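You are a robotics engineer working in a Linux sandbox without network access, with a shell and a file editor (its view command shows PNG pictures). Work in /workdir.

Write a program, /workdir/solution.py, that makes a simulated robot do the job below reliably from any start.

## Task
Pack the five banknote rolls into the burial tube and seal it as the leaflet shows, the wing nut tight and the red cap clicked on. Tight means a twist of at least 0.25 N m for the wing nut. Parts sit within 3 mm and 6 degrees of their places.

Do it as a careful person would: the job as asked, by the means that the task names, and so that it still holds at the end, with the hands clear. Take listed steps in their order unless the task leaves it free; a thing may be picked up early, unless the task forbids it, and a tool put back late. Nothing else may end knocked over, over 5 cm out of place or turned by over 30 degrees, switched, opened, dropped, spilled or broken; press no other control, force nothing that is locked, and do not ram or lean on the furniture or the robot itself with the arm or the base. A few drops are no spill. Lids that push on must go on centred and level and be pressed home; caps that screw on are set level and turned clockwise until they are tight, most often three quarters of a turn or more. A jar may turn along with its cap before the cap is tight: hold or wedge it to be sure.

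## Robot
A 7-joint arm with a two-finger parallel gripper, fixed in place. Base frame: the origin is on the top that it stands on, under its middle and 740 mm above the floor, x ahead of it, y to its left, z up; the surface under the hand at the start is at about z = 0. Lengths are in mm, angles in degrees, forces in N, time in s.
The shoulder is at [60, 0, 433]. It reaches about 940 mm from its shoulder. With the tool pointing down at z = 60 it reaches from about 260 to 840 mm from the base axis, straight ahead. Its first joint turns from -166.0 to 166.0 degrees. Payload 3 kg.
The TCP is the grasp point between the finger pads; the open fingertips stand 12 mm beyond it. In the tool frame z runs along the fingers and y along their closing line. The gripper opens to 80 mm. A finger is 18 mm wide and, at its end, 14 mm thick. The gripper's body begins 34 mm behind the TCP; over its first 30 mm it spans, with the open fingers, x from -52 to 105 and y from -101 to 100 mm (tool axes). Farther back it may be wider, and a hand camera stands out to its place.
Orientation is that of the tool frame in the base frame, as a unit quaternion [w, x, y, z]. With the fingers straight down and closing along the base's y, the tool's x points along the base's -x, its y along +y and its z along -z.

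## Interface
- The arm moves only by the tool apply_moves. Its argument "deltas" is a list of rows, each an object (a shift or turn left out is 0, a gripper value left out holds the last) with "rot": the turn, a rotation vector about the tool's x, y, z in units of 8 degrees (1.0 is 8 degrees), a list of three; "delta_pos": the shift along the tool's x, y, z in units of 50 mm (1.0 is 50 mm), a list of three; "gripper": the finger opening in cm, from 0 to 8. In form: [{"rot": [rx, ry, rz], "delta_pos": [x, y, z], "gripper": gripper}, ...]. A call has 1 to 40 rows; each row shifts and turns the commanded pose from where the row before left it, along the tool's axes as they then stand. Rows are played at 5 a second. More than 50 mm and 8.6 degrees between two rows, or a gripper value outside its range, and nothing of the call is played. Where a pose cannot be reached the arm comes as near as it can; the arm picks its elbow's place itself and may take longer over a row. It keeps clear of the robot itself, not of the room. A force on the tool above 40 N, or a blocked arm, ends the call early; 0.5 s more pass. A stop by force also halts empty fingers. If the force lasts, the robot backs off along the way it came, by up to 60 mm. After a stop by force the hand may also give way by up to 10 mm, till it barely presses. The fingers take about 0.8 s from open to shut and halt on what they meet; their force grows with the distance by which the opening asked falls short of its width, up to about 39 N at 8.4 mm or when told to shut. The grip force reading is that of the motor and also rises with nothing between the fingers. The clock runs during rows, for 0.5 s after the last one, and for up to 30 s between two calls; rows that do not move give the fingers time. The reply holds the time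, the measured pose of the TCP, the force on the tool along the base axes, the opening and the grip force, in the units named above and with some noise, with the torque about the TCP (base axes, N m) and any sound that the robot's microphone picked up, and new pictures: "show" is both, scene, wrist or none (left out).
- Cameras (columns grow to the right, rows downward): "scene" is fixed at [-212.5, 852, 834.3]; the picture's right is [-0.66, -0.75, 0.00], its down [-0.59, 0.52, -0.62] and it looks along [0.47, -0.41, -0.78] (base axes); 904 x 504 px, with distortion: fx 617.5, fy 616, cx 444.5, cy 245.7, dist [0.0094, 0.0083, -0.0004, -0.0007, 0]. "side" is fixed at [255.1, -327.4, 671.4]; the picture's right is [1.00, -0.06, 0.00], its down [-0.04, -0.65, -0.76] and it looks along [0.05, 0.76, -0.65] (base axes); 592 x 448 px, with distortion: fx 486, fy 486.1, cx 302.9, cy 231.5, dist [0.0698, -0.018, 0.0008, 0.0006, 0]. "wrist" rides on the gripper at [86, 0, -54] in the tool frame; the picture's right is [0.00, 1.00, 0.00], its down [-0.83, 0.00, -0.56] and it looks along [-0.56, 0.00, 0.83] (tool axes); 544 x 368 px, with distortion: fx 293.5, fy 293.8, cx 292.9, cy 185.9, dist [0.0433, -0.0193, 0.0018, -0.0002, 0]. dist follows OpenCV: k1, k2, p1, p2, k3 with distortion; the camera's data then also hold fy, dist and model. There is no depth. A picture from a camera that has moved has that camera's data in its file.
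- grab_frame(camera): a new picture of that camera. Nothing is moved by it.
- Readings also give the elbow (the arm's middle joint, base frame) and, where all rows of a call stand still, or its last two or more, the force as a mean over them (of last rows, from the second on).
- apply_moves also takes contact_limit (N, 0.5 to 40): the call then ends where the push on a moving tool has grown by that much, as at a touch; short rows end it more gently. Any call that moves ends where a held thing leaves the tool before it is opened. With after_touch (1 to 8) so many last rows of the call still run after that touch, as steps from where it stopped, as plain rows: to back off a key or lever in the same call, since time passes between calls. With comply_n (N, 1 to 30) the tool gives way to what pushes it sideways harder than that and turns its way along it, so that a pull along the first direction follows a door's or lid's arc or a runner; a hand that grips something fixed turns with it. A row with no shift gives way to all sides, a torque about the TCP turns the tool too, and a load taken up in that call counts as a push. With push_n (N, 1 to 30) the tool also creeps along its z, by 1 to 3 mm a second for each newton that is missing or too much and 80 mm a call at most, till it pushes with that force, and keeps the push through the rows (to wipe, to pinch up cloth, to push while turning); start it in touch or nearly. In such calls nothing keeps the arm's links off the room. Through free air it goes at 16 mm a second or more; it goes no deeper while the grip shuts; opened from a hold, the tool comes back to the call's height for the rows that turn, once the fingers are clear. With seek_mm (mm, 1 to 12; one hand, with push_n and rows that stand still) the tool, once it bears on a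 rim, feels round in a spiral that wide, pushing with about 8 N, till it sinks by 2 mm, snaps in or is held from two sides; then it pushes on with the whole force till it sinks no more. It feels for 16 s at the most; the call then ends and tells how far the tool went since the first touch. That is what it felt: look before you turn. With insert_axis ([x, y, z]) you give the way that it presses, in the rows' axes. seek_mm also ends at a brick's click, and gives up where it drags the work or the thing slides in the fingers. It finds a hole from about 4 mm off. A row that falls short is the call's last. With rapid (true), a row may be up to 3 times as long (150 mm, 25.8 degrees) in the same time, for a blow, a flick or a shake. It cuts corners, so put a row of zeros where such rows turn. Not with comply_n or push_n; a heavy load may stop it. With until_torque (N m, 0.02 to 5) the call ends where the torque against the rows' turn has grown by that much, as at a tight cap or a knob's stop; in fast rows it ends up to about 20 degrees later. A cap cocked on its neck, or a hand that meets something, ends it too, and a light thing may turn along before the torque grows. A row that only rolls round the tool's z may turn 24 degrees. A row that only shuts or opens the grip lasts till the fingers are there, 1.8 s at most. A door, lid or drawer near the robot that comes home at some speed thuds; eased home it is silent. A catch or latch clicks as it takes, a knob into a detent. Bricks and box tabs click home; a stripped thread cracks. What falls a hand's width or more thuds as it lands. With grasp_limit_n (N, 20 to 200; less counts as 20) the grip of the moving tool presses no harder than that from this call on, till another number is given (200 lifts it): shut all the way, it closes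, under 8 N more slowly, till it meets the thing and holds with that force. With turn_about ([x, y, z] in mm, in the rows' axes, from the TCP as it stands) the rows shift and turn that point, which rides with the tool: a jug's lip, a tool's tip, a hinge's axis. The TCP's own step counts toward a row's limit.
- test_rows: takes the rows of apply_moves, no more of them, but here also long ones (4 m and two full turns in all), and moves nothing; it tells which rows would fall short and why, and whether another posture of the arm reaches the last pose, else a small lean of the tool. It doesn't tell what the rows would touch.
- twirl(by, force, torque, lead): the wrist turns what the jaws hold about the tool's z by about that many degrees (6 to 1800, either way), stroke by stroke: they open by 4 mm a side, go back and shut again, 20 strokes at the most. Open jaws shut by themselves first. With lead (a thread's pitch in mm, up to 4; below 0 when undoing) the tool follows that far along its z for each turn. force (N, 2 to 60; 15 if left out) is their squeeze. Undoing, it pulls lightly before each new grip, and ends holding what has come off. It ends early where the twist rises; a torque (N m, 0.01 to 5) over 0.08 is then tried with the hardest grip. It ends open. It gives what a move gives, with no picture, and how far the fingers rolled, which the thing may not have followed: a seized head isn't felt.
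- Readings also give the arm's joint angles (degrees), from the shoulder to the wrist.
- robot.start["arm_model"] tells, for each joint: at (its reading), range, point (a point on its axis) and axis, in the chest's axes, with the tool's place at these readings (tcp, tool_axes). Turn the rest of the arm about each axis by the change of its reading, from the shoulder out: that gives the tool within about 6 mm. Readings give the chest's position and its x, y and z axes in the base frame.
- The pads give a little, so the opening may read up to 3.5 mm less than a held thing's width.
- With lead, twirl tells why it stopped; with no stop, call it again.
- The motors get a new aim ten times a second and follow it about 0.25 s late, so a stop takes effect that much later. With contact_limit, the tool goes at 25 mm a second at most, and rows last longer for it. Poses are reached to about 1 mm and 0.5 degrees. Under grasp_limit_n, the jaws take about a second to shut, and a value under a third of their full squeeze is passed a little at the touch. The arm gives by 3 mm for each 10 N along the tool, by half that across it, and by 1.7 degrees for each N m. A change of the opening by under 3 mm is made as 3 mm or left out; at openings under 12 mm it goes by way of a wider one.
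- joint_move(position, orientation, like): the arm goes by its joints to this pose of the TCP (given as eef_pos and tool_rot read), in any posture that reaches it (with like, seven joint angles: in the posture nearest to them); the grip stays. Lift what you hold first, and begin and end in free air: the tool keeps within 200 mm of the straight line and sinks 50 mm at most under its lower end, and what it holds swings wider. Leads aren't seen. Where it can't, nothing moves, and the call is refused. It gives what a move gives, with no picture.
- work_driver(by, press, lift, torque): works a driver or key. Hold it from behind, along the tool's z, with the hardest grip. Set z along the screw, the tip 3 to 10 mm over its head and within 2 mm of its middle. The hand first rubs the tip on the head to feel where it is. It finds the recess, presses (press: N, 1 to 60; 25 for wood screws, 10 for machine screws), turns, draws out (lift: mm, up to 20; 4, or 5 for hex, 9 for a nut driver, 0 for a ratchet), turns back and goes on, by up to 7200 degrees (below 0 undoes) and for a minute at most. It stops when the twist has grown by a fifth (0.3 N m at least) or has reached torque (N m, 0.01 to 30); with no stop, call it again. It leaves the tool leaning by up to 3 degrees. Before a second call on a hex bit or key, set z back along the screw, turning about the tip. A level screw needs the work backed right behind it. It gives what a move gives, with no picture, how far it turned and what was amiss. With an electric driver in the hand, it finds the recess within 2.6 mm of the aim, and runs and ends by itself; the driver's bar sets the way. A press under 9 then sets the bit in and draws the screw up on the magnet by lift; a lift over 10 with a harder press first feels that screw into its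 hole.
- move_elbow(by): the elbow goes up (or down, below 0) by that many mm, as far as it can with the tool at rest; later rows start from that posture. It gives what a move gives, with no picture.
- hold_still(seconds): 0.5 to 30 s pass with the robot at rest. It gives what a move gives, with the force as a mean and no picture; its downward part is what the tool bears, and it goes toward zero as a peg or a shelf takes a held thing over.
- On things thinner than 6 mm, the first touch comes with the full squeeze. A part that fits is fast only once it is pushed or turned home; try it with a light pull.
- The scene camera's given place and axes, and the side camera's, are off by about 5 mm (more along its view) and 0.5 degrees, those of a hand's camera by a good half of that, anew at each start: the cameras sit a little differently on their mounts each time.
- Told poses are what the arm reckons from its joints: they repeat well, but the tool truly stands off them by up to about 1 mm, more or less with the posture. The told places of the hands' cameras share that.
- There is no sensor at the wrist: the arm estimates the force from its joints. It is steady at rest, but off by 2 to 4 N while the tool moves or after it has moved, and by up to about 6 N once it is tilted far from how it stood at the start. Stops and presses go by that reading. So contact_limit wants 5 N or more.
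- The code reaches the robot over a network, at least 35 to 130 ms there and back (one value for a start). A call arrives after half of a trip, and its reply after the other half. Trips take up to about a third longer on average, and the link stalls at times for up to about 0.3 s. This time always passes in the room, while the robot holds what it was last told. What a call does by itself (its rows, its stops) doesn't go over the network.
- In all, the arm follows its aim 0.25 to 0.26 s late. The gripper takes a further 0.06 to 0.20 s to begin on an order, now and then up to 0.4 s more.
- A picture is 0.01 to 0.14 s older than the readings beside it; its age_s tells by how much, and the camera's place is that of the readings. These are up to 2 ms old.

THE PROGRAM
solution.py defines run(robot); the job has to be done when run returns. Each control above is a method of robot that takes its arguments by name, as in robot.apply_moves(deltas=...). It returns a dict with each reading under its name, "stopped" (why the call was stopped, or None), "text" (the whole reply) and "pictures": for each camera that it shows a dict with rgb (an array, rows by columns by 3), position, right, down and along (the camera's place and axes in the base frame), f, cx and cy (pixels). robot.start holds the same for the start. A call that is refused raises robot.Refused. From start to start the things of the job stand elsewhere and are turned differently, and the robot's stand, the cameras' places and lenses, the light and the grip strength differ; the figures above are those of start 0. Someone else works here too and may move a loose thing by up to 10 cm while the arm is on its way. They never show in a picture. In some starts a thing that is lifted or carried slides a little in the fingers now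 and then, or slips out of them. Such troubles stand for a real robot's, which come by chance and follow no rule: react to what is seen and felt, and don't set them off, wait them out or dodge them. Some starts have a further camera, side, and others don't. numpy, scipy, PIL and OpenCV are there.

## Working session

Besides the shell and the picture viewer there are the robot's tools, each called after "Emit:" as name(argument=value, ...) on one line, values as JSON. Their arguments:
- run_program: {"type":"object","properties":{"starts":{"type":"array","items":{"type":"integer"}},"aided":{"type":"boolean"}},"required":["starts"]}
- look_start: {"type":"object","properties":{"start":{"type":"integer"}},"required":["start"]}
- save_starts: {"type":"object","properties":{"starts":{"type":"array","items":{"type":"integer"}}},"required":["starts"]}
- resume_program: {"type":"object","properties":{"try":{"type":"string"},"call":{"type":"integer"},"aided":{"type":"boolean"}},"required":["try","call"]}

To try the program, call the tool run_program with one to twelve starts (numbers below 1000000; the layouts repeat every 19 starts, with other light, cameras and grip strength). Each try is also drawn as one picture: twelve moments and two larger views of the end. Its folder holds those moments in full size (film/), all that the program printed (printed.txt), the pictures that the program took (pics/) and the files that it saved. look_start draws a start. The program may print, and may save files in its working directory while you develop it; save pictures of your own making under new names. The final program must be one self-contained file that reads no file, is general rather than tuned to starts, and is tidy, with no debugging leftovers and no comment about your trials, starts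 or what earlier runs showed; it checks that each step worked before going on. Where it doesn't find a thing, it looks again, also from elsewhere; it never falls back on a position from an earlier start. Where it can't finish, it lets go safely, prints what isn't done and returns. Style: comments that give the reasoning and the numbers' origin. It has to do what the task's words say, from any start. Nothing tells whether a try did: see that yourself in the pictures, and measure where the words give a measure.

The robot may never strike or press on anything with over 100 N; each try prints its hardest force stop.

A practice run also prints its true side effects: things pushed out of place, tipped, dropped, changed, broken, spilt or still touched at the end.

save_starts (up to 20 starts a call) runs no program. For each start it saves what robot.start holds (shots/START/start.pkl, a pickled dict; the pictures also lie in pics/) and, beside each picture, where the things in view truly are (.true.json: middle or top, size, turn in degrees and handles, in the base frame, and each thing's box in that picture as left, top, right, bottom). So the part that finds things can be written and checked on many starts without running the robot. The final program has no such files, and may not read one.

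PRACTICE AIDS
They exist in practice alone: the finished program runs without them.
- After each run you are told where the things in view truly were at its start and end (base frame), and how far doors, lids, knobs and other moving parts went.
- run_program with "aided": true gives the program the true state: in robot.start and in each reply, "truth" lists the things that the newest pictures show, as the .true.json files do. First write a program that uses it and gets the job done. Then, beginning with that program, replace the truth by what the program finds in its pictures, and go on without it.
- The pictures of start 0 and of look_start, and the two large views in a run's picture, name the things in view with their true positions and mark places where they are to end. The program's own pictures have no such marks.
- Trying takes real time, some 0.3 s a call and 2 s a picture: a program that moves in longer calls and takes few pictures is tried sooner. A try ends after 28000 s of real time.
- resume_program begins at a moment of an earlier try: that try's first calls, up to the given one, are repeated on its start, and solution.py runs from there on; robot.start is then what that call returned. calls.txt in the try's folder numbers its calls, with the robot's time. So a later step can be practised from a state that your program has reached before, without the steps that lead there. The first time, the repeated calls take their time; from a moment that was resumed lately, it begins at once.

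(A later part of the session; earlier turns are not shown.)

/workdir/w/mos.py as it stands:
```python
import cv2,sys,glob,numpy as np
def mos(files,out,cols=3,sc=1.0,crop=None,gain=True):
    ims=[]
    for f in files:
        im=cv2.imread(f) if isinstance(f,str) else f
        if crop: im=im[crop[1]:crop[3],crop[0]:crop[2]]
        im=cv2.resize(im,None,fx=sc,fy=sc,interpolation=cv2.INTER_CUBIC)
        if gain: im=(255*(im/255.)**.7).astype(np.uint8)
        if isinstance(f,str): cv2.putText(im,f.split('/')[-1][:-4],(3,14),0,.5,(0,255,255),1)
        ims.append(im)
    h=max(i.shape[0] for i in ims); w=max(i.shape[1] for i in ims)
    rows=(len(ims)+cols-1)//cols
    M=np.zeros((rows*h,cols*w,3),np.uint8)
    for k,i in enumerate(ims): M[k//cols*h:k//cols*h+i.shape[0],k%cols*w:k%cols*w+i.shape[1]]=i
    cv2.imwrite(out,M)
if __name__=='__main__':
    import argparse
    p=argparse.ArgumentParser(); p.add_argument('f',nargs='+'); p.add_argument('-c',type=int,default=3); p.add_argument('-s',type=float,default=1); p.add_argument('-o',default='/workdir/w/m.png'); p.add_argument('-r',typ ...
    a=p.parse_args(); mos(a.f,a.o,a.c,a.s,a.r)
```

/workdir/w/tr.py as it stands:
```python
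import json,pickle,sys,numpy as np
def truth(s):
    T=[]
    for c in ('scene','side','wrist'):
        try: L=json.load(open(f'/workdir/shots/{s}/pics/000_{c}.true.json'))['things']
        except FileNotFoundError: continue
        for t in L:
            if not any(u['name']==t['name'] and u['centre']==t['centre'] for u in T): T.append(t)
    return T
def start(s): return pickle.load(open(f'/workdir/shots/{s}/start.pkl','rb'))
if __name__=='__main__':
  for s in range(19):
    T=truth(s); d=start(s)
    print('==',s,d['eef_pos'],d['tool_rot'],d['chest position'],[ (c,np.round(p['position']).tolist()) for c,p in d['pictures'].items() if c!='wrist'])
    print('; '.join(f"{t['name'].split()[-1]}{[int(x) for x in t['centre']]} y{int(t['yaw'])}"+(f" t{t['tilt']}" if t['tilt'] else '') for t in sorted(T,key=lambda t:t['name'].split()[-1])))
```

```bash
cd /workdir && cat src/g_plan.py src/h_hand.py
```

```text
# ---------------------------------------------------------------------------------------------
# Ways to hold the parts, and the choice among them

PAD, FINGERTIP = 4.3, 12.0      # the middle and the end of the 18 x 15.5 mm pads, beyond the TCP


def pad_drop(lean):
    """How far the pads' lowest corner is under their middle."""
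    return 7.75 * np.cos(np.radians(lean)) + 9 * abs(np.sin(np.radians(lean)))


def pinch(pad, lean, heading=0):
    """The hand pose that has the pads' middle at a point."""
    return shift(pad) @ stance(heading, lean) @ shift(-Z * PAD)


class Hold:
    """The tool's pose in a part's frame. The part is width wide there; the jaws come and go with
    spare mm more."""

    def __init__(self, T, width, spare=14, cost=0.0):
        self.T, self.width, self.spare, self.cost = T, width, spare, cost


# With the fingers straight down the rod would strike the palm long before the big parts are home.
# Leaning by about 40 degrees lets it pass between the palm and the camera. Lying parts are taken
# with the hand leaning one way, so that it leans the other way once they stand; a lean of 90 only
# serves to lay them down elsewhere.
STEEP = (38, 43, 47)
HOLDS = {
    "ring": [Hold(pinch((0, y, pad_drop(a) - 2), a), 6, 16) for a in STEEP for y in (-55, 55)],
    "puck": [Hold(pinch((2, 0, pad_drop(a) + z), a), 54, cost=4 * z) for a in STEEP[:2] + (0, 20, -20) for z in (2, 5)],
    "carrier": [Hold(pinch((1, 0, 42), a, heading), 16) for a in STEEP[:2] for heading in range(0, 72, 12)],
    "roll": [Hold(pinch((2 * np.sign(a), 0, 57 if abs(a) < 40 else 52), a), 24, 13, 0.2 * abs(a))
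             for a in (12, 24, 34, 44, 62, 0, -28, -43, -52)] + [Hold(pinch((0, 0, 32.5), 90), 24, 13, 20)],
    "pipe": [Hold(pinch((0, y, 104), a), 3, 16) for a in STEEP[:2] for y in (-53.6, 53.6)],
    "lid": [Hold(pinch((1, 0, pad_drop(a) + 18), a), 41) for a in STEEP[:2]],
    "washer": [Hold(pinch((0, 0, pad_drop(a) + 1.6), a), 30, cost=0.5 * abs(a)) for a in (0, 10, -10, 20, -20, 30)],
    "nut": [Hold(pinch((0, 0, pad_drop(0) + 1.6), 0), 18)],
    "cap": [Hold(pinch((6 * np.sign(a), 0, 15), a), 15, cost=0.3 * abs(a)) for a in (-43, -50, -58, 62, 70)]
    + [Hold(pinch((0, 0, 20), 0), 15), Hold(pinch((2.5, 0, 11), 90), 15, cost=20)],
}
SYMMETRY = {"carrier": 72, "nut": 180}      # all others are round; they are tried every 10 degrees


class Goal:
    """A pose for a part. The part goes in straight down through its last depth mm, and is let go
    between fall[0] and fall[1] mm above the pose."""

    def __init__(self, T, depth=0.0, fall=(0.0, 0.0), cost=0.0, peek=False):
        self.T, self.depth, self.fall, self.cost, self.peek = T, depth, fall, cost, peek


class Berth:
    """Where the hand takes or leaves a part that is turned so at its goal: the hand's pose when it
    is clear above it (top), and the posture that the joint move there ends in."""

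    def __init__(self, cost, goal, turned_by, top, q):
        self.cost, self.goal, self.turned_by, self.top, self.q = cost, goal, turned_by, top, q


def room(tools, opening, things):
    """The gap that hand poses leave. The body needs 2.5 mm more than the fingers, being farther
    from the camera; table and board are so well known that fingertips may come 3 mm nearer."""
    floors = [t for t in things if t.shape in (TABLE, BOARD)]
    tips = put(tools, finger_points(opening))
    return np.min([gap(put(tools, HAND_BODY), things, far=8) - 2.5, gap(tips, floors, far=2) * 3,
                   gap(tips, [t for t in things if t not in floors], far=6)], axis=0)


TIGHT = 1.5     # the least room to plan with: the arm is true to about 1 mm


def lowest_lift(tools, opening, things, fall):
    """For each hand pose, the least lift within fall that leaves room, and the room there. Things
    stand on the table, so room only grows with the lift."""
    def lifted(heights):
        return room(tools + heights[:, None, None] * (shift(Z) - np.eye(4)), opening, things)

    low, high = (np.full(len(tools), float(h)) for h in fall)
    high = np.where(lifted(low) >= TIGHT + 0.5, low, high)
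    while (high - low).max() > 0.4:
        middle = (low + high) / 2
        good = lifted(middle) >= TIGHT + 0.5
        low, high = np.where(good, low, middle), np.where(good, middle, high)
    return high, lifted(high + 3 * (high > fall[0]))


def aloft(tool, points, things):
    """The hand pose raised till the points are at travel height and well clear of all."""
    tool = raised(tool, max(20, TRAVEL_HEIGHT - put(tool, points)[:, 2].min()))
    for _ in range(14):
        if gap(put(tool, points), things) > 20:
            break
        tool = raised(tool, 12)
    return tool


def best_berth(shape, hold, goals, things, near, taken=None):
    """The best way to have the hand at one of the goals with this hold, or None. taken is the part
    itself where it is still to be taken."""
    opening = hold.width + (hold.spare if taken else 8)
    turns, options = [turn(Z * a) for a in range(0, 360, SYMMETRY.get(shape.name, 10))], []
    for goal in goals:
        tools = goal.T @ np.array(turns) @ hold.T
        keep = np.flatnonzero((tools[:, 2, 2] < 0.1) & (np.abs(tools[:, 2, 1]) < 0.37))     # jaws about level
        if len(keep):
            keep = keep[room(shift(Z * goal.fall[1]) @ tools[keep], opening, things) >= TIGHT]
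        if len(keep):
            lifts, rooms = lowest_lift(tools[keep], opening, things, goal.fall)
            costs = goal.cost + 0.5 * lifts + 8 * np.clip(4.5 - rooms, 0, None) + 60 * np.abs(tools[keep, 2, 1])
            options += [(cost, goal, turns[k], raised(tools[k], lift)) for cost, k, lift in zip(costs, keep, lifts)]
    points = np.concatenate([hand_points(80)[::3], put(inv(hold.T), shape.skin)])
    best = None
    for cost, goal, turned_by, tool in sorted(options, key=lambda o: o[0]):
        if best and cost + 10 > best.cost:
            break
        if not len(postures(tool)):
            continue
        top = aloft(raised(goal.T @ turned_by @ hold.T, goal.depth), points, things)
        way = np.array(between(tool, top, 15, 10))
        if room(way, opening, things).min() < TIGHT or taken and room(way[:4], opening, [taken]).min() < 1:
            continue
        # From beside the rod the camera sees its tip, which the part hides from straight above.
        ahead = unit((tool[:3, 3] - put(tool, X)) * [1, 1, 0])
        gate = shift(ahead * (shape.high[0] + 30) * (goal.peek and tool[2, 0] > -0.35)) @ top
        found = best_posture([tool, top, gate], things, near) if gap(put(gate, points), things + [TRUNK]) > 12 else None
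        if found and (best is None or cost + found[0] < best.cost):
            best = Berth(cost + found[0], goal, turned_by, top, found[1][-1])
    return best


def nut_holds(nut, things):
    """Holds for a nut however it lies or leans: level jaws across its hub or its wing tips, as low
    as there is room. Best are those where both points of contact lie well inside the pads."""
    holds = []
    for touch in np.array([(0, 9, 7), (24.5, 0, 16)]):
        P = put(nut.T, [touch, touch * [-1, -1, 1]])
        span = P[0] - P[1]
        for side, lean in itertools.product((90, -90), (-26, -13, 0, 15, 30, 40, 48)):
            ahead = np.cross(Z, unit(span))
            tools = np.array([pinch(P.mean(0) + ahead * way, lean, heading_of(span) + side) for way in (0, -3, 3)])
            lifts, clear = lowest_lift(tools, norm(span[:2]) + 14, things, (0, 12))
            tools[:, 2, 3] += lifts
            inside = ([9, 7.75] - np.abs(put(inv(tools), P)[..., ::2] - [0, PAD])).min((1, 2)) * (clear >= TIGHT)
            if inside.max() > 1 and abs(unit(span)[2]) < 0.37:      # steeper, it would slide on the pads
                holds.append(Hold(inv(nut.T) @ tools[inside.argmax()], norm(span[:2]), cost=40 - 5 * inside.max()))
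    return holds


def best_transfer(parts, goals, things, near):
    """The best of these parts to take, with its hold and the berths for taking it and for leaving
    it at one of the goals; or None."""
    best, leaves, holds = (np.inf,), {}, HOLDS[parts[0].name]
    if parts[0].name == "nut":
        holds = holds + nut_holds(parts[0], [t for t in things if t is not parts[0]])
    for hold, part in itertools.product(holds, parts):
        leave = leaves.get(hold, False)
        if leave is None or hold.cost + (leave.cost if leave else 5) + 8 > best[0]:
            continue
        take = best_berth(part.shape, hold, [Goal(part.T)], [t for t in things if t is not part], near, part)
        if take and not leave:
            leave = leaves[hold] = best_berth(part.shape, hold, goals, things, take.q)
        if take and leave and hold.cost + take.cost + leave.cost < best[0]:
            best = hold.cost + take.cost + leave.cost, part, hold, take, leave
    return best[1:] or None


# ---------------------------------------------------------------------------------------------
# Taking parts and putting them down

# The squeeze in N: gentle for paper and for the thin cap, the gripper's full force for the rest.
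FULL_SQUEEZE = 200
SQUEEZE = {"roll": 26, "cap": 26}
TOUCH = 7       # N; the force reading is off by up to 4 N while the arm moves


def unspun(found, before):
    """A round part's turn about its own axis cannot be seen, so it stays as it was taken to be."""
    if found.name in SYMMETRY:
        return found
    return Thing(found.shape, pose(swing(before.T[:3, 2], found.T[:3, 2])[:3, :3] @ before.T[:3, :3], found.T[:3, 3]))


class Hands(Bench):
    def relocated(self, thing, views):
        """The thing as fresh pictures show it, close to where it was thought to be."""
        others, small = self.screens(thing), thing.name in SMALL
        flat = abs(wrap(tilt_of(thing.T), 90)) < 0.5
        slack = np.array([2, 2, 0, 0, 0, 5] if flat else [2, 2, 1, 4, 4, 5])
        found = thing
        for size in (1, 0.4) if small else ():
            found = best_motion(found, shakes(found.middle, size * slack), views, others, "fine")[1]
        found = fit(found, views, others, 1.5 * slack, (2, 1.5) if small else (5, 3.5, 2.5, 1.5))
        merit, sights = merit_of(found, views[-1:], others), evidence(found, views[-1:], others)[1]
        self.trace("relocated", thing=thing, found=found, views=views, merit=merit, sights=sights)
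        if sights > 0.25 and merit < 0.7 * sure(thing.name):
            raise Trouble(f"the {thing.name} is not where it was")
        return self.replace(thing, unspun(found, thing))

    def take(self, thing, hold, berth):
        """Go over the thing, look again from two heights, grip it and lift it."""
        arm, opening = self.arm, hold.width + hold.spare
        self.travel(berth.q)
        views = [self.look(opening=80)]
        self.review(views[0], thing)
        thing = self.relocated(thing, views)
        above = raised(thing.T @ berth.turned_by @ hold.T, 60)
        if arm.aim[2, 3] > above[2, 3] + 30:
            wide = room(np.array(between(above, arm.aim, 20, 10)), 80, self.things()).min() > 3
            arm.glide(above, opening=80 if wide else opening)
            views.append(self.look())
            self.review(views[-1], thing)
            thing = self.relocated(thing, views)
        tool = thing.T @ berth.turned_by @ hold.T
        if room(np.array(between(arm.aim, tool, 10, 10)), opening, self.things(thing)).min() < 0.3:
            raise Trouble(f"there is no room to take the {thing.name}")
        arm.glide(raised(tool, min(30, arm.aim[2, 3] - tool[2, 3])), opening=opening, speed=60)
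        stopped = arm.move(tool, speed=25, contact_limit=TOUCH + 1)
        if stopped and norm(arm.tool[:3, 3] - tool[:3, 3]) > 2:
            raise Trouble(f"the fingers met something on the way to the {thing.name}")
        self.hold = hold
        arm.grip(0, grasp_limit_n=SQUEEZE.get(thing.name, FULL_SQUEEZE))
        self.trace("gripped", goal=tool)
        if not self.grips():
            arm.grip(opening)
            raise Trouble(f"the {thing.name} is not between the fingers")
        self.loose.remove(thing)
        self.held = Thing(thing.shape, inv(hold.T))
        arm.glide((raised(arm.aim, 12), 40), raised(arm.aim, berth.top[2, 3] - arm.aim[2, 3]), speed=120, loaded=True)

    def grips(self):
        """The pads give and have grooves, so the opening may read up to 3.5 mm too little."""
        return max(1, self.hold.width - 5) < self.arm.width < self.hold.width + 3

    def study_load(self, view):
        """Measure how the part sits in the fingers."""
        tool = self.arm.tool
        thing = self.held.moved(tool)
        found, merit = pose_in_hand(thing, view, tool, put(tool, Z * PAD))
        self.trace("in hand", thing=thing, found=unspun(found, thing), views=[view], merit=merit)
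        if not self.grips() or merit < 0.13:
            raise Trouble(f"the {thing.name} is not seen in the hand")
        self.held = unspun(found, thing).moved(inv(tool))

    def stack_error(self, view):
        """Where this picture shows the foot and what is built on it, as a motion from where they
        are thought to be. It takes up the arm's own error in this posture."""
        group = [self.foot, self.frame] + self.built
        motion = correction(group, [view], self.screens(*group), [2, 2, 0.5, 0.1, 0.1, 0.3], (4, 3, 2, 1.5))
        self.trace("stack", thing=self.foot, found=self.foot.moved(motion), views=[view], group=[t.moved(motion) for t in group])
        return motion

    def turn_carrier(self, motion, goal):
        """Note that the carrier has moved, with its rolls and the goal in one of its cups."""
        self.built[2:], goal.T = [t.moved(motion) for t in self.built[2:]], motion @ goal.T

    def watch_carrier(self, view, goal):
        """The carrier has play on the rod and turns freely; a picture tells how it stands now."""
        error, others = self.stack_error(view), self.screens(*self.built[2:])
        carrier = self.built[2].moved(error)
        motion = best_motion(carrier, slides(carrier.T, [0], [0], range(-20, 21)), [view], others)[1].T @ inv(carrier.T)
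        group = [t.moved(motion @ error) for t in self.built[2:]]
        motion = correction(group, [view], others, [0.5, 0.5, 0, 0, 0, 2], (3, 2, 1.5)) @ motion
        self.trace("cups", thing=carrier, found=carrier.moved(motion), views=[view], group=[t.moved(motion @ error) for t in self.built[2:]])
        self.turn_carrier(inv(error) @ motion @ error, goal)

    def aim_load(self, berth):
        """Look at the load and at its goal; returns the hand pose that would seat it."""
        view, goal = self.look(), berth.goal
        self.study_load(view)
        if goal.depth and self.held.name == "roll":
            self.watch_carrier(view, goal)
        return (self.stack_error(view) if goal.depth else np.eye(4)) @ goal.T @ berth.turned_by @ inv(self.held.T)

    def bring(self, berth):
        """Carry the part to just above where it first meets something; returns the seating pose."""
        self.travel(berth.q)
        seat, depth = self.aim_load(berth), berth.goal.depth or berth.goal.fall[1]
        way = [raised(seat, max(berth.top[2, 3] - seat[2, 3], depth + 12)), raised(seat, depth + 8)]
        if room(np.array(between(*way, 10, 10)), self.arm.width, self.things()).min() < 0:
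            raise Trouble(f"there is no room for the hand with the {self.held.name}")
        self.arm.glide(*way, speed=120)
        if berth.goal.depth:
            seat = self.aim_load(berth)
            self.arm.glide(raised(seat, depth + 4), speed=30)
        return seat

    def lower(self, berth, seat):
        """Lower the part till it is home, or as far as the hand has room. Where it catches on a
        rim, feel round for the way in."""
        arm, name, goal = self.arm, self.held.name, berth.goal
        (lift,), (clear,) = lowest_lift(seat[None], self.hold.width + 8, self.things(), goal.fall)
        if clear < 0 and goal.depth:
            raise Trouble(f"there is no room for the hand with the {name}")
        for feel in (True, True, False):
            slow = raised(seat, max(lift, arm.tool[2, 3] - seat[2, 3] - 10))
            stopped = arm.move((slow, 12), raised(seat, lift or -2.5), speed=25, contact_limit=TOUCH, loaded=True)
            self.trace("lowered", goal=seat, lift=lift)
            if not self.grips():
                raise Trouble(f"the {name} left the fingers on its way in")
            if not stopped or arm.tool[2, 3] < seat[2, 3] + max(lift + 2.5, SHORT.get(name, 4) if goal.depth else 6):
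                return
            if not (feel and goal.depth):
                raise Trouble(f"the {name} does not go down to its place")
            arm.move(rest=2, loaded=True, push_n=8, seek_mm=3, insert_axis=(-arm.tool[2, :3]).tolist())
            self.trace("felt", goal=seat, text=arm.reply["stopped"])
            arm.aim = arm.tool
            seat = shift((arm.tool[:3, 3] - seat[:3, 3]) * [1, 1, 0]) @ seat

    def press(self, force, way):
        """Press straight down, slowly as the stop comes 0.25 s late. The arm gives by a third of a
        millimetre for each newton. Returns whether something clicked."""
        self.arm.move(raised(self.arm.aim, -way - force / 3 - 2), speed=6, contact_limit=force, loaded=True)
        self.trace("pressed", text=self.arm.reply["stopped"])
        return "click" in self.arm.reply["text"]

    def let_go(self, height):
        """Open just enough, and leave straight up."""
        arm = self.arm
        arm.grip(self.hold.width + 8)
        self.held = None
        arm.aim = arm.tool if arm.astray() else arm.aim
        arm.glide((raised(arm.aim, 16), 40), raised(arm.aim, max(20, height - arm.aim[2, 3])))

    def back_off(self):
        """After trouble: up and clear. A load that is gone has fallen about where it was."""
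        arm = self.arm
        arm.move(rest=2, loaded=True)
        if self.held and not self.grips():
            lost, self.held = self.held.moved(arm.tool), None
            self.loose.append(lost.moved(shift(Z * (self.level(lost.middle) - lost.skin[:, 2].min()))))
        top = aloft(arm.tool, self.body(), self.things())
        arm.move((raised(arm.tool, 16), 40), top, speed=100)

    def trace(self, *what, **data):
        pass
```

```bash
cd /workdir && cat src/i_job.py w/dev.py w/build.py
```

```text
# ---------------------------------------------------------------------------------------------
# The job

# The hand cannot follow these parts all the way down beside the rod; they slide the rest (mm).
FALL = {"ring": 25, "puck": 65, "carrier": 20, "roll": 11}

# A part that stops this near to its place is past the rim (mm). The cap is pressed home later.
SHORT = {"roll": 6, "cap": 12}

TIGHT_TWIST = 0.5       # N m: twice the 0.25 asked for, as one reading is only good to 0.15
WINGS_CLEAR = 62        # the opening that lets the jaws swing round the wings


class Job(Hands):
    def goals(self, name):
        if name == "roll":
            # The cups on the robot's side are hardest to reach, so they are filled while the
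            # cups beside them are still empty.
            cups = sorted((self.built[2].T @ shift(cup + Z * CUP_FLOOR) for cup in CUPS), key=lambda T: norm(T[:3, 3] - SHOULDER))
            free = [T for T in cups if gap(put(T, [30 * Z]), self.built[3:]) > 10]
            return [Goal(free[0], CUP_RIM - CUP_FLOOR, (0, FALL[name]))]
        return [Goal(self.foot.T @ shift(Z * SEATS[name]) @ turn(Z * yaw), ROD_TIP - SEATS[name], (0, FALL.get(name, 3)), peek=True)
                for yaw in (range(0, 180, 15) if name == "nut" else [0])]

    # -- Finding the next part

    def examine(self, name, place, *old):
        """Close looks for a part near a place: from above, then at a slant, which tells its height
        and which end is which. What is found takes the old one's place among the loose things."""
        views, facing = [], None
        for lean in (25, 2, 2):
            views.append(self.look_at(place, 215 if SHAPES[name].radius < 40 else 300, facing, 180, lean))
            merit, thing = (self.search(name, views, place, old) or [(0, None)])[0]
            self.trace("examined", thing=(old or [thing])[0], found=thing, views=views, merit=merit)
            if merit < (0.6 if len(views) == 1 else 1) * sure(name):
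                break
            place, lying, clear = thing.middle, abs(thing.T[2, 2]) < 0.7, 1
            if name == "cap" or name == "roll" and lying:
                thing, clear = right_way_up(thing, views, self.screens(*old))
                self.trace("ends", thing=thing, found=thing, views=views, clear=clear)
            if len(views) > 1 and (clear > 0.05 or len(views) == 3 and name == "roll"):
                self.loose = [t for t in self.loose if t not in old] + [thing]
                return True
            # The cap's hole shows from its ends, a roll's print from its sides.
            facing = heading_of(thing.T[:, 2]) + 90 * (name != "cap") if lying else heading_of(-self.arm.tool[:, 0]) + 90
        self.loose = [t for t in self.loose if t not in old]
        return False

    def find(self, name):
        """The parts of this name that are surely seen. If there are none, those in doubt get a
        close look; then the whole table is searched again, each time from elsewhere."""
        def known(doubt):
            return [t for t in self.loose if t.name == name and t.doubt == doubt]

        for thing in () if known(False) else known(True):
            self.examine(name, thing.middle, thing)
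        for x, facing in ((0, 90), (-170, 0), (150, 0)):
            if known(False):
                break
            for _, guess in self.search(name, self.sweep(x, facing))[:3]:
                if self.examine(name, guess.middle):
                    break
        if not known(False):
            raise Trouble(f"the {name} is nowhere to be seen")
        return known(False)

    # -- Getting it into the hand

    def free_places(self, shape, *but):
        """Open places on the board, the most open and the best to reach first."""
        grid = put(self.board.T, level_grid(np.arange(-110, 111, 20.0), np.arange(-310, 311, 20.0), BOARD_TOP)).reshape(-1, 3)
        things = self.things(self.table, self.board, *but)
        low, high = (gap(grid[:, None] + Z * z, things, far=far) for z, far in ((8, 70), (110, 160)))
        merit = low + 0.5 * high - 0.15 * np.abs(norm(grid - SHOULDER * [1, 1, 0], axis=1) - 400)
        places = []
        for k in np.argsort(-merit):
            if low[k] > shape.high[0] + 10 and all(norm(grid[k] - p) > 70 for p in places):
                places.append(grid[k])
        return places[:5]

    def rests(self, shape, *but):
        """Goals at open places: first standing, then also lying for the parts that can."""
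        lying = turned([tipped(LYING[shape.name])], 60) if shape.name in LYING else []
        for attitudes in (turned(UPRIGHT, 30 if shape.name in SYMMETRY else 360, SYMMETRY.get(shape.name, 360)), lying):
            for place, R in itertools.product(self.free_places(shape, *but), attitudes):
                yield Goal(pose(R, place - R @ shape.middle * [1, 1, 0] - Z * (shape.skin @ R[2]).min()), fall=(0, 4))

    def restage(self, parts, goals):
        """Set one of the parts down at an open place, from where it can be taken to its goal."""
        for rest in self.rests(parts[0].shape, *parts[:len(parts) == 1]):
            plan = best_transfer(parts, [rest], self.things(), self.arm.q)
            if plan and best_transfer([Thing(plan[0].shape, rest.T)], goals, self.things(plan[0]), plan[3].q):
                self.trace("restage", place=rest.T[:3, 3], hold=plan[1])
                self.take(*plan[:3])
                return self.loose.append(self.deliver(plan[3]))
        raise Trouble(f"the hand finds no way to take the {parts[0].name}")

    def fetch(self, name):
        """Take a part in a hold that gets it to its place; returns the berth there."""
        for _ in range(2):
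            parts, goals = self.find(name), self.goals(name)
            plan = best_transfer(parts, goals, self.things(), self.arm.q)
            if plan:
                self.trace("plan " + name, hold=plan[1], take=plan[2].cost, leave=plan[3].cost)
                self.take(*plan[:3])
                return plan[3]
            self.restage(parts, goals)
        raise Trouble(f"the hand finds no way to put the {name} in its place")

    def way_to(self, goals):
        """A berth at one of the goals for the load as it sits in the hand now, or None."""
        return best_berth(self.held.shape, Hold(inv(self.held.T), self.hold.width), goals, self.things(), self.arm.q)

    def set_aside(self):
        """Put the load down at an open place."""
        for rest in self.rests(self.held.shape):
            rest.fall = (0, 8)
            berth = self.way_to([rest])
            if berth:
                thing = self.deliver(berth)
                return self.loose.append(Thing(thing.shape, thing.T, doubt=True))
        raise Trouble(f"there is no place to put the {self.held.name} down")

    # -- Putting it in its place

    def square_carrier(self, goal):
        """A roll that goes in off centre turns the carrier; it serves as a crank to turn it back.
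        Its play in the cup takes up one degree."""
        self.watch_carrier(self.look(), goal)
        off = wrap(heading_of(self.built[2].T[:, 0]) - self.heading, 72)
        if abs(off) > 1.5:
            rod, cup = self.foot.T[:3, 3], goal.T[:3, 3]
            way = put(about(rod, turn(-Z * (off + np.sign(off)))), cup) - cup
            self.arm.move(shift(way) @ self.arm.aim, speed=8, contact_limit=TOUCH, loaded=True)
            self.trace("cranked", off=off)
            self.watch_carrier(self.look(), goal)

    def deliver(self, berth):
        """Bring the held part to a berth and leave it there; returns it as it should stand."""
        shape, goal = self.held.shape, berth.goal
        try:
            self.lower(berth, self.bring(berth))
            if goal.depth and shape.name == "roll":
                self.square_carrier(goal)
            if goal.depth and shape.name == "lid":
                self.press(24, 3)
        except Trouble:     # what slips out right over its place may still land in it
            if self.grips() or norm((self.held.moved(self.arm.tool).T - goal.T)[:2, 3]) > 10:
                raise
        self.let_go(berth.top[2, 3])
        return Thing(shape, goal.T @ berth.turned_by)

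    def sight(self, thing, view):
        """A part that should be at its place on the stack: as it fits best there, and as it fits
        best hanging higher up, each with its merit."""
        error, others = self.stack_error(view), self.screens()
        seated = fit(thing.moved(error), [view], others, [1, 1, 0.5, 0.5, 0.5, 3], (3, 2, 1.5))
        hung = best_motion(seated, np.array([shift(Z * h) for h in np.arange(4, 70, 1.5)]), [view], others)[1]
        hung = fit(best_motion(hung, shakes(hung.middle, [1, 1, 2, 4, 4, 3]), [view], others)[1], [view], others, [2, 2, 3, 4, 4, 4], (3, 2, 1.5))
        self.trace("placed", thing=thing, found=seated, views=[view], merit=merit_of(seated, [view], others), sights=evidence(seated, [view], others)[1],
                   free=merit_of(hung, [view], others), dz=hung.middle[2] - seated.middle[2], tilt=tilt_of(hung.T))
        return [(merit_of(t, [view], others), unspun(t.moved(inv(error)), thing)) for t in (seated, hung)]

    def confirm(self, thing):
        """See that the part is at its place, if need be from a second side, and count it as built.
        If it isn't, it counts as loose again."""
        leeway = SHORT["cap"] if thing.name == "cap" else 3
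        for facing in (None, 90, 135):
            view = (self.look(opening=80) if facing is None else
                    self.look_at(thing.middle, 220, heading_of(-self.arm.tool[:, 0]) + facing, 180, 10))
            (merit, seated), (other, hung) = self.sight(thing, view)
            if other > 1.15 * merit and hung.middle[2] - thing.middle[2] < leeway and tilt_of(hung.T) < 6:
                merit, seated = other, hung
            if merit > sure(thing.name) and other < 1.15 * merit:
                self.built.append(seated)
                return True
        self.loose.append(hung if other > 1.2 * sure(thing.name) else Thing(thing.shape, thing.T, doubt=True))
        return False

    def add(self, name, attempt):
        """One attempt to put a part in its place. One that is still held is first tried as it is."""
        berth = self.way_to(self.goals(name)) if self.held and attempt % 3 else None
        if self.held and not berth:
            self.set_aside()
        return self.confirm(self.deliver(berth or self.fetch(name)))

    # -- Screwing the nut down and pressing the cap on

    def hover(self, tool, rolls):
        """Go 50 mm over a pose with the fingers down, turned so that the hand can then roll
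        through these angles; returns the pose so turned."""
        ways = []
        for start in (tool @ turn(Z * yaw) for yaw in range(0, 360, 20)):
            found = best_posture([start @ turn(Z * angle) for angle in rolls] + [raised(start, 50)], self.things(), self.arm.q)
            ways += [(found[0], found[1][-1], start)] if found else []
        if not ways:
            raise Trouble("the hand cannot get over the rod")
        _, q, start = min(ways, key=lambda way: way[0])
        self.travel(q)
        return start

    def watch_nut(self):
        """Measure the nut's turn and height on the rod; returns it as the arm has to aim at it."""
        view, nut = self.look(opening=80), self.built.pop()
        error, others = self.stack_error(view), self.screens()
        down = Thing(nut.shape, error @ self.foot.T @ shift(Z * NUT_DOWN))
        steps = np.array([shift(Z * height) for height in range(9)])
        merit, found = max((best_motion(Thing(nut.shape, down.T @ turn(Z * yaw)), steps, [view], others, "fine")
                            for yaw in range(0, 180, 4)), key=lambda f: f[0])
        found = fit(found, [view], others, [0.4, 0.4, 1, 0, 0, 3], (2, 1.5))
        self.trace("nut", thing=down, found=found, views=[view], merit=merit_of(found, [view], others))
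        seen = merit_of(found, [view], others) > 0.7 * sure("nut")
        self.built.append(found.moved(inv(error)) if seen else nut)
        if not seen:
            raise Trouble("the nut is not seen on the rod")
        return found

    def pull_tight(self):
        """Turn on in small steps while the nut resists; returns whether it is tight. The twist
        grows by about 0.02 N m a degree, and is judged by the mean of four readings."""
        twists = []
        while len(twists) < 4 or len(twists) < 18 and 0.2 < np.mean(twists[-4:]) < TIGHT_TWIST:
            self.arm.move(self.arm.aim @ turn(Z * 3), rest=2, loaded=True)
            twists.append(self.arm.reply["torque"][2])
        self.trace("pulled", twists=str(twists))
        return np.mean(twists[-4:]) >= TIGHT_TWIST

    def stroke(self, start):
        """Grip the hub and roll clockwise to half a turn past start; returns whether it is tight."""
        arm = self.arm
        arm.grip(0, grasp_limit_n=FULL_SQUEEZE)
        if arm.width < self.hold.width - 5:
            raise Trouble("the nut is not between the fingers")
        for _ in range(8):
            done = 90 + twist(start @ turn(Z * 90), arm.aim)[2]
            marks = [start @ turn(Z * angle) for angle in (90, 180) if angle > done + 2]
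            if not marks or not arm.move(*marks, until_torque=0.35, loaded=True):
                break
            if self.pull_tight():
                return True
        return False

    def tighten(self, attempt):
        """Screw the nut down by half turns; after each the jaws are square to the wings again.
        The wrist needs 60 degrees more for the last pull."""
        arm, self.hold = self.arm, HOLDS["nut"][0]
        start = self.hover(self.built[-1].T @ self.hold.T, (240, 120, 0))
        tool = self.watch_nut().T @ self.hold.T
        square = heading_of((inv(start) @ tool)[:, 0]) % 180
        start = pose(start[:3, :3], tool[:3, 3])
        arm.glide(*(raised(start, 50) @ turn(Z * square * share) for share in (0.5, 1)), opening=WINGS_CLEAR)
        if arm.move((raised(arm.aim, -25), 100), raised(arm.aim, -50), speed=25, contact_limit=TOUCH + 1):
            raise Trouble("the fingers met something on the way to the nut")
        tight = False
        try:
            # The hand follows the nut down, but stays clear of the washer.
            lowest = put(self.foot.T, Z * NUT_DOWN)[2] + self.hold.T[2, 3]
            for _ in range(18):     # 7.5 mm of thread take 12 half turns
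                tight = self.stroke(start)
                if tight:
                    break
                arm.grip(WINGS_CLEAR)
                arm.glide(start @ turn(Z * 90), start, sweep=20, loaded=True) if not arm.astray() else arm.glide(start @ turn(Z * 90), start)
                start = raised(start, -min(THREAD_PITCH / 2, max(0, start[2, 3] - lowest)))
                arm.glide(start, loaded=True)
        finally:
            arm.grip(WINGS_CLEAR)
        arm.glide((raised(arm.aim, 25), 60), raised(arm.aim, 50))
        self.watch_nut()
        return tight and self.built[-1].T[2, 3] - self.foot.T[2, 3] < NUT_DOWN + 2.5

    def click_cap(self, attempt):
        """Press the cap home with the shut fingertips; such fits take up to about 25 N. It is on
        if it clicked, or if the fingertips went down to where its top is then."""
        arm, home = self.arm, Thing(SHAPES["cap"], self.goals("cap")[0].T)
        tool = self.hover(shift(put(home.T, Z * (home.shape.high[2] + FINGERTIP))) @ stance(0), (0,))
        tool = self.stack_error(self.look(opening=80)) @ tool
        arm.grip(0, grasp_limit_n=SQUEEZE["cap"])
        arm.glide(raised(tool, 18), speed=60)
        arm.move(raised(tool, -3), speed=12, contact_limit=TOUCH)
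        self.trace("touched", goal=tool)
        clicked = self.press(30 + 5 * min(attempt, 1), arm.tool[2, 3] - tool[2, 3])
        height = arm.tool[2, 3] - tool[2, 3]
        self.trace("cap", goal=tool, clicked=clicked)
        arm.glide(raised(tool, 50), speed=60)
        self.built.pop()
        return self.confirm(home) and (clicked or height < 1)

    # -- The whole

    def persist(self, name, work):
        """Try a step till it has worked. After trouble, what was known of the part is in doubt."""
        for attempt in range(7):
            try:
                if work(attempt):
                    return
                print(f"The {name} is not yet as it should be.")
            except Trouble as trouble:
                print(f"Trouble with the {name}: {trouble}.")
                self.back_off()
                for thing in self.loose:
                    thing.doubt |= thing.name == name
        raise Trouble(f"seven attempts with the {name} failed")

    def steps(self):
        """The leaflet's steps: what each does, the part it is about, and one attempt at it."""
        for name in ["ring", "puck", "carrier"] + ["roll"] * 5 + ["pipe", "lid", "washer", "nut", "cap"]:
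            yield f"put the {name} on", name, partial(self.add, name)
            if name == "nut":
                yield "tighten the nut", name, self.tighten
        yield "click the cap home", "cap", self.click_cap

    def withdraw(self):
        """Let go of any load, on something that bears it, and take the hand clear."""
        if self.held:
            try:
                self.set_aside()
            except Trouble:
                self.arm.move(raised(self.arm.tool, -self.arm.tool[2, 3]), speed=25, contact_limit=TOUCH)
                self.let_go(TRAVEL_HEIGHT)
        self.arm.move(raised(self.arm.tool, 60), speed=100)


def run(robot):
    job = Job(robot)
    steps = list(job.steps())
    try:
        job.survey()
        while steps:
            job.persist(*steps[0][1:])
            steps.pop(0)
        print("The tube is packed and sealed.")
    except Trouble as trouble:
        print(f"Stopped: {trouble}. Not done: {', '.join(step[0] for step in steps)}.")
    job.withdraw()
import pickle, os, time
np.set_printoptions(precision=1, suppress=True, linewidth=200)
def LOG(*a):
    with open('log.txt','a') as f: f.write(' '.join(map(str,a))+'\n')
_print=print
def print(*a): LOG(*a); _print(*a)
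class Count:
    def __init__(s, r, n=0): s.r=r; s.n=n; s.start=r.start; s.Refused=r.Refused; s.truth=r.start.get('truth') or []
    def __getattr__(s, k):
        f=getattr(s.r,k)
        def g(**a):
            s.n+=1; o=f(**a)
            t=[l for l in o['text'].split('\n') if any(w in l.lower() for w in('sound','heard','thud','click','crack'))]
            if t: print(f'   #{s.n} SOUND',t)
            if o.get('stopped'): LOG(f'   #{s.n} STOP {k}:',o['stopped'][:170])
            if o.get('truth'): s.truth=o['truth']
            return o
        return g
def _draw(view,things,others,zoom,label,size=300):
    im=(255*(view.rgb[:,:,::-1]/255.)**.75).astype(np.uint8)
    u=view.pixels(zoom.skin).clip(0,view.size); m=(u.min(0)+u.max(0))/2; s=size/2/((u.max(0)-u.min(0)).max()/2+12); o=size/2-s*m
    im=cv2.warpAffine(im,np.array([[s,0,o[0]],[0,s,o[1]]]),(size,size),flags=cv2.INTER_CUBIC)
    for t in things:
        for p in view.pixels(view.outline(t,[x for x in things if x is not t]+others)[0])*s+o: cv2.circle(im,(int(p[0]*16),int(p[1]*16)),10,(0,255,255) if t.shape.tint in('red','orange') else (0,0,255),-1,cv2.LINE_AA,4)
    cv2.putText(im,label,(3,14),0,.45,(255,255,0),1); return im
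def LEAN(h): return round(float(np.degrees(np.arctan2(h.T[2,0],-h.T[2,2]))))
def _trace(self,what,thing=None,found=None,views=None,group=None,goal=None,hold=None,**d):
    if hold: d['lean']=LEAN(hold); d['w']=float(hold.width)
    a=self.arm; n=self.robot.n; s=f"#{n} {a.reply['clock']:.0f}s {what}"
    if found is not None:
        s+=f" {found.name} d{found.middle-thing.middle} r{thing.T[:3,:3]@twist(thing.T,found.T)}"
        TT=[t for t in self.robot.truth if t['name'].split()[-1]==found.name]
        if TT: t=min(TT,key=lambda t:norm(t['centre']-found.middle)); s+=f" E{found.middle-t['centre']} t{tilt_of(found.T):.0f}/{t['tilt']}"
        cv2.imwrite(f'v{n:03d}_{what.replace(" ","")}.png',_draw(views[-1],group or [found],[],found,f'{n} {what} {found.name}'))
        v=views[-1]; pickle.dump(dict(rgb=v.rgb.astype(np.uint8),T=v.T,told=v.told,focal=v.focal,centre=v.centre,dist=v.dist,clear=v.clear,tool=a.tool,width=a.width,name=found.name,thing=thing.T,found=found.T),open(f'p{n:03d}_{what.replace(" ","")}.pkl','wb'))
    else:
        s+=f" p{a.tool[:3,3]} w{a.width} g{a.reply['grasp_force']} F{a.force}"
        if goal is not None: s+=f" off{a.tool[:3,3]-goal[:3,3]}"
    LOG(s,' '.join(f'{k}={round(v,2) if isinstance(v,float) else v}' for k,v in d.items() if v is not None and k!='stopped'))
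Hands.trace=_trace
_persist=Job.persist
def _p(self,name,work): _persist(self,name,work); save(self,name)
Job.persist=_p
_run=run
def run(robot): _run(Count(robot))
def save(b,tag):
    st=dict(n=b.robot.n,mount=b.mount,camera=b.camera,board=b.board.T,foot=b.foot.T,leaflet=b.leaflet.T,loose=[(t.name,t.T,t.doubt) for t in b.loose],built=[(t.name,t.T,False) for t in b.built],held=b.held and (b.held.name,b.held.T),aim=b.arm.aim)
    pickle.dump(st,open(f'state{b.robot.n:03d}.pkl','wb')); LOG(f'== {tag} at call {b.robot.n}')
def restore(cls,robot,st):
    b=cls.__new__(cls); b.robot=Count(robot,st['n']); b.arm=Arm(b.robot); A=np.array
    b.mount,b.camera=A(st['mount']),A(st['camera']); b.lay_out(A(st['board'])); b.foot=Thing(FOOT,A(st['foot'])); b.leaflet=Thing(LEAFLET,A(st['leaflet']))
    b.hold=None; b.loose,b.built=([Thing(SHAPES[x[0]],A(x[1]),*x[2:]) for x in st[k]] for k in('loose','built')); b.held=st['held'] and Thing(SHAPES[st['held'][0]],A(st['held'][1])); b.arm.aim=A(st['aim'])
    return b
import glob,sys
s=''.join(open(f).read() for f in sorted(glob.glob('/workdir/src/[a-y]_*.py')))
for f in sys.argv[1:]: s+='\n\n'+open(f).read()
compile(s,'solution.py','exec'); open('/workdir/solution.py','w').write(s); print(s.count('\n'),'lines')
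```

```bash
cd /workdir && cat w/t9.py w/lib.py; cat w/t17.py; ls shots runs; tail -30 /tmp/mock3/log.txt | cut -c1-220
```

```text
exec(open('/workdir/w/lib.py').read())
def bench(s):
    class R: start=tr.start(s)
    b=Bench(R); T=tr.truth(s)
    f=[t for t in T if 'foot' in t['name']][0]; b.lay_out(pose(spin(2,f['yaw']+90),f['centre'][:2]+[0])@shift([-30,0,0]))
    for t in T:
        n=t['name'].split()[-1]
        if n in SHAPES:
            R_=spin(2,t['yaw']+90*(n=='carrier'))@spin(0,-t['tilt'] if t['tilt']>45 else 0); sh=SHAPES[n]
            th=Thing(sh,pose(R_,t['centre']-R_@sh.middle)); lo=th.skin[:,2].min()
            b.loose.append(th.moved(shift(Z*(min((0,8,14),key=lambda z:abs(z-lo))-lo))))
    return b
if __name__=='__main__':
  FALL=dict(ring=25,puck=80,carrier=30)
  for s in map(int,sys.argv[1:]):
    b=bench(s); o=f'{s}: '
    for name in ['ring','puck','carrier']+['roll']*5+['pipe','lid','washer','nut','cap']:
        C=[t for t in b.loose if t.name==name]
        if not C: continue
        th=max(C,key=lambda t:tilt_of(t.T)); t0=time.time()
        if name=='roll':
            car=b.built[2]; goals=[Goal(car.T@shift(c+Z*4),18,(0,11)) for c in CUPS if gap(put(car.T,c+Z*30)[None],b.built[3:])>0]
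        else: goals=[Goal(b.foot.T@turn(Z*a)@shift(Z*SEATS[name]),ROD_TIP-SEATS[name],(0,FALL.get(name,3)),peek=True) for a in (range(0,180,15) if name=='nut' else [0])]
        p=best_transfer(th,goals,b.things(th),b.arm.q); b.loose.remove(th)
        if p:
            h,a,l=p; b.built.append(Thing(th.shape,l.goal.T)); fall=(l.tool@inv(h.T))[2,3]-l.goal.T[2,3]
            o+=f'{name}{"L"*int(tilt_of(th.T)>45)} {h.lean} c{a.cost:.0f}/{l.cost:.0f} f{fall:.0f} {time.time()-t0:.0f}s; '
        else: b.built.append(Thing(th.shape,goals[0].T)); o+=f'{name}{"L"*int(tilt_of(th.T)>45)} NONE; '
    print(o,flush=True)
import glob,sys,os,json,pickle,time
sys.path.insert(0,'/workdir/w')
for _f in sorted(glob.glob('/workdir/src/[a-y]_*.py')): exec(compile(open(_f).read(),_f,'exec'))
np.set_printoptions(precision=2,suppress=True,linewidth=200)
from mos import mos
def pic(f):
    d=json.load(open(f[:-4]+'.json')); d['rgb']=cv2.imread(f)[:,:,::-1].copy(); return d
def rundir(n): return glob.glob(f'/workdir/runs/{n:03d}_*')[0]
def wpic(run,n,cam='wrist'): return pic(f'{rundir(run)}/pics/{n:03d}_{cam}.png')
def draw(view,things,others=(),zoom=None,size=440,label='',sc=1.5,mask=False):
    im=(255*(view.rgb[:,:,::-1]/255.)**.75).astype(np.uint8)
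    if mask: im[view.clear==0]//=2
    uvs=[view.pixels(view.outline(t,[o for o in list(others)+list(things) if o is not t])[0]) for t in things]
    if zoom is not None:
        u=view.pixels(put(zoom.T,zoom.shape.skin)).clip(0,view.size); m=(u.min(0)+u.max(0))/2; s=size/2/((u.max(0)-u.min(0)).max()/2+10); W=(size,size); o=size/2-s*m
    else: s=sc; o=np.zeros(2); W=tuple((view.size*s).astype(int))
    im=cv2.warpAffine(im,np.array([[s,0,o[0]],[0,s,o[1]]]),W,flags=cv2.INTER_CUBIC)
    for k,uv in enumerate(uvs):
        for u in uv*s+o: cv2.circle(im,(int(u[0]*16),int(u[1]*16)),12,[(0,0,255),(0,255,255),(255,0,255),(255,255,0)][k%4],-1,cv2.LINE_AA,4)
    cv2.putText(im,label,(3,14),0,.5,(0,255,255),1); return im
def load_log(run,s):
    d=pickle.load(open(f'/workdir/runs/{run:03d}_start{s}/log.pkl','rb'))
    for e in d['log']:
        v=View(e['pic']); v.tag=e['tag']
        v.clear=v.without([put(e['tool'],block.corners) for block in fingers(e['width'])],2)
        e['view']=v
    return d
import tr
NM={'ring':'ring','puck':'puck','carrier':'carrier','roll':'roll','pipe':'pipe','lid':'lid','washer':'washer','nut':'nut','cap':'cap'}
def true_of(d,name): return [t for t in d['truth'] if t['name'].split()[-1]==name]
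def err(d,th):
    T=true_of(d,th.shape.name)
    if not T: return '?'
    t=min(T,key=lambda t:norm(t['centre']-th.middle)); return f"d{(th.middle-t['centre']).round(1)} tilt {tilt_of(th.T):.0f}/{t['tilt']} yaw {heading_of(th.T[:,0]):.0f},{heading_of(th.T[:,2]):.0f}/{t['yaw']:.0f}"
def setup(run,s):
    d=load_log(run,s); V=[e['view'] for e in d['log']]; n=sum(v.tag=='survey' for v in V); k=n+sum(v.tag=='foot' for v in V)
    B=rough_board(V[:n]); r=np.arange(-21,22,3)
    B1=best_motion(Thing(BOARD,B),slides(B,r,r,np.arange(-3,3.1,.75)),V[:n],[])[1].T
    m,P,miss=calibrate(V[:k],B1,[STAND])
    for v in V: v.T=v.told@m
    return d,V,k,P
def pview(f):
    d=pickle.load(open(f,'rb')); t=d['told']
    v=View(dict(right=t[:3,0],down=t[:3,1],along=t[:3,2],position=t[:3,3],f=d['focal'][0],fy=d['focal'][1],cx=d['centre'][0],cy=d['centre'][1],dist=d['dist'],rgb=d['rgb'])); v.T=d['T']; v.clear=d['clear']; v.d=d
    return v
def mkview(d):
    t=d['told']; v=View(dict(right=t[:3,0],down=t[:3,1],along=t[:3,2],position=t[:3,3],f=d['focal'][0],fy=d['focal'][1],cx=d['centre'][0],cy=d['centre'][1],dist=d['dist'],rgb=d['rgb'])); v.T=d['T']; v.clear=d['clear']; v.d=d; v.tag=d.get('tag'); return v
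def sets():
    for s,T,V,k,P in pickle.load(open('/workdir/w/sets.pkl','rb')):
        class R: start=tr.start(s)
        b=Bench(R); b.lay_out(P); yield s,dict(truth=T),[mkview(v) for v in V],k,b
exec(open('/workdir/w/lib.py').read())
O=pickle.load(open('w/odd.pkl','rb'))
def LEAN(h): return round(float(np.degrees(np.arctan2(h.T[2,0],-h.T[2,2]))))
for s,d,V,k,b in sets():
    b.__class__=Job; n='nut'
    if (s,n) not in O: continue
    th=Thing(SHAPES[n],O[s,n]); b.loose=[th]; b.built=[Thing(SHAPES[x],b.foot.T@shift(Z*SEATS[x])) for x in ('ring','puck','carrier','pipe','lid','washer')]
    t0=time.time(); p=best_transfer([th],b.goals(n),b.things(),b.arm.q); print(s,'plan',p and (LEAN(p[1]),p[1].width,p[2].cost,p[3].cost),round(time.time()-t0))
    for h in nut_holds(th,b.things(th)):
        a=best_berth(th.shape,h,[Goal(th.T)],b.things(th),b.arm.q,th); l=a and best_berth(th.shape,h,b.goals(n),b.things(th),b.arm.q); print('      ',LEAN(h),round(h.width),round(h.cost),a and round(a.cost),l and round(l.cost),end=';')
    print()
runs:
002_start4
003_start4
004_start4
005_start4
006_start3
006_start5
006_start7
007_start1
007_start16
007_start17
007_start3
007_start4
007_start6
008_start11
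009_start11
009_start12
009_start9
010_start11
010_start12
010_start9
011_start11
011_start12
012_start12
013_start12
014_start12
015_start12

shots:
0
1
10
11
12
13
14
15
16
17
18
2
3
4
5
6
7
8
9
== nut at call 395
#398 415s examined cap d[ 0.2 -0.3 -0. ] r[ -2.1 -11.7   0.1] E[-0.  0.  0.] t90/90 merit=0.62
#398 415s ends cap d[0. 0. 0.] r[0. 0. 0.] E[-0.  0.  0.] t90/90 clear=0.0
#400 417s examined cap d[ 0.2 -0.4 -0. ] r[-1.6 -8.9  0.1] E[-0.  -0.1  0. ] t90/90 merit=0.66
#400 417s ends cap d[0. 0. 0.] r[0. 0. 0.] E[-0.  -0.1  0. ] t90/90 clear=0.22
#400 417s plan cap p[ 440.8 -262.5  147.3] w80.0 g0 F[0 0 0] take=27.96 leave=25.8 lean=70 w=15.0
#403 421s relocated cap d[0.4 2.2 0. ] r[0.  0.  0.1] E[0.4 2.2 0. ] t90/90 merit=0.57 sights=1.0
#405 422s relocated cap d[0.  0.1 0. ] r[ 0.  0. -0.] E[0.4 2.2 0. ] t90/90 merit=0.6 sights=1.0
#408 424s gripped p[ 433.7 -285.8   25.4] w14.5 g0 F[0 0 0] off[ 0.  0. -0.] 
#412 429s in hand cap d[-0.1 -0.2 -0. ] r[ 0.   0.1 -0. ] E[-0.1 -0.2  2.2] t0/180 merit=0.57
#412 429s stack None d[ 0.1 -0.2  0.3] r[-0.   0.1  0.2] 
#414 430s in hand cap d[0.  0.  0.1] r[ 0.1 -0.  -0. ] E[-0.1 -0.2  2.3] t0/180 merit=0.57
#414 430s stack None d[ 0.  -0.3  0.1] r[ 0.   0.1 -0. ] 
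#416 432s lowered p[353.2  58.5 196.7] w14.5 g0 F[0 0 0] off[0.  0.  1.1] lift=1.12
#419 433s stack None d[ 0.  -0.2  0.1] r[0.  0.1 0.2] 
#419 433s placed cap d[ 0.2  0.2 -0.1] r[-0.6  0.3  0.2] E[ 0.1  0.2 23. ] t1/180 merit=0.01 sights=0.98 free=0.05 dz=6.52 tilt=7.54
#421 435s stack None d[-0.   0.   0.4] r[0.1 0.  0. ] 
#421 435s placed cap d[ 0.9 -0.3  0.5] r[0.1 0.4 0. ] E[ 0.9 -0.2 23.5] t0/180 merit=0.0 sights=1.0 free=0.0 dz=1.43 tilt=7.89
#423 437s stack None d[0.  0.2 0.7] r[ 0.1  0.  -0. ] 
#423 437s placed cap d[ 0.3 -0.4  0.8] r[ 0.4  0.2 -0. ] E[ 0.2 -0.4 23.8] t0/180 merit=0.0 sights=1.0 free=0.0 dz=-1.77 tilt=4.47
The cap is not yet as it should be.
#425 439s examined p[361.5  35.9 317.2] w80.0 g0 F[0 0 0] merit=0
Trouble with the cap: the cap is nowhere to be seen.
Trouble with the cap: the cap is nowhere to be seen.
Trouble with the cap: the cap is nowhere to be seen.
Trouble with the cap: the cap is nowhere to be seen.
Trouble with the cap: the cap is nowhere to be seen.
Trouble with the cap: the cap is nowhere to be seen.
Stopped: seven attempts with the cap failed. Not done: put the cap on, click the cap home.
end 618 calls 235 s [('ring', 0.0, 0.0, 10.0), ('puck', 0.0, 0.0, 24.0), ('carrier', 0.0, 0.0, 38.0), ('roll', 35.0, -0.0, 42.0), ('roll', -29.0, -21.0, 42.0), ('roll', -29.0, 20.0, 42.0), ('roll', 11.0, -34.0, 42.0), ('
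```

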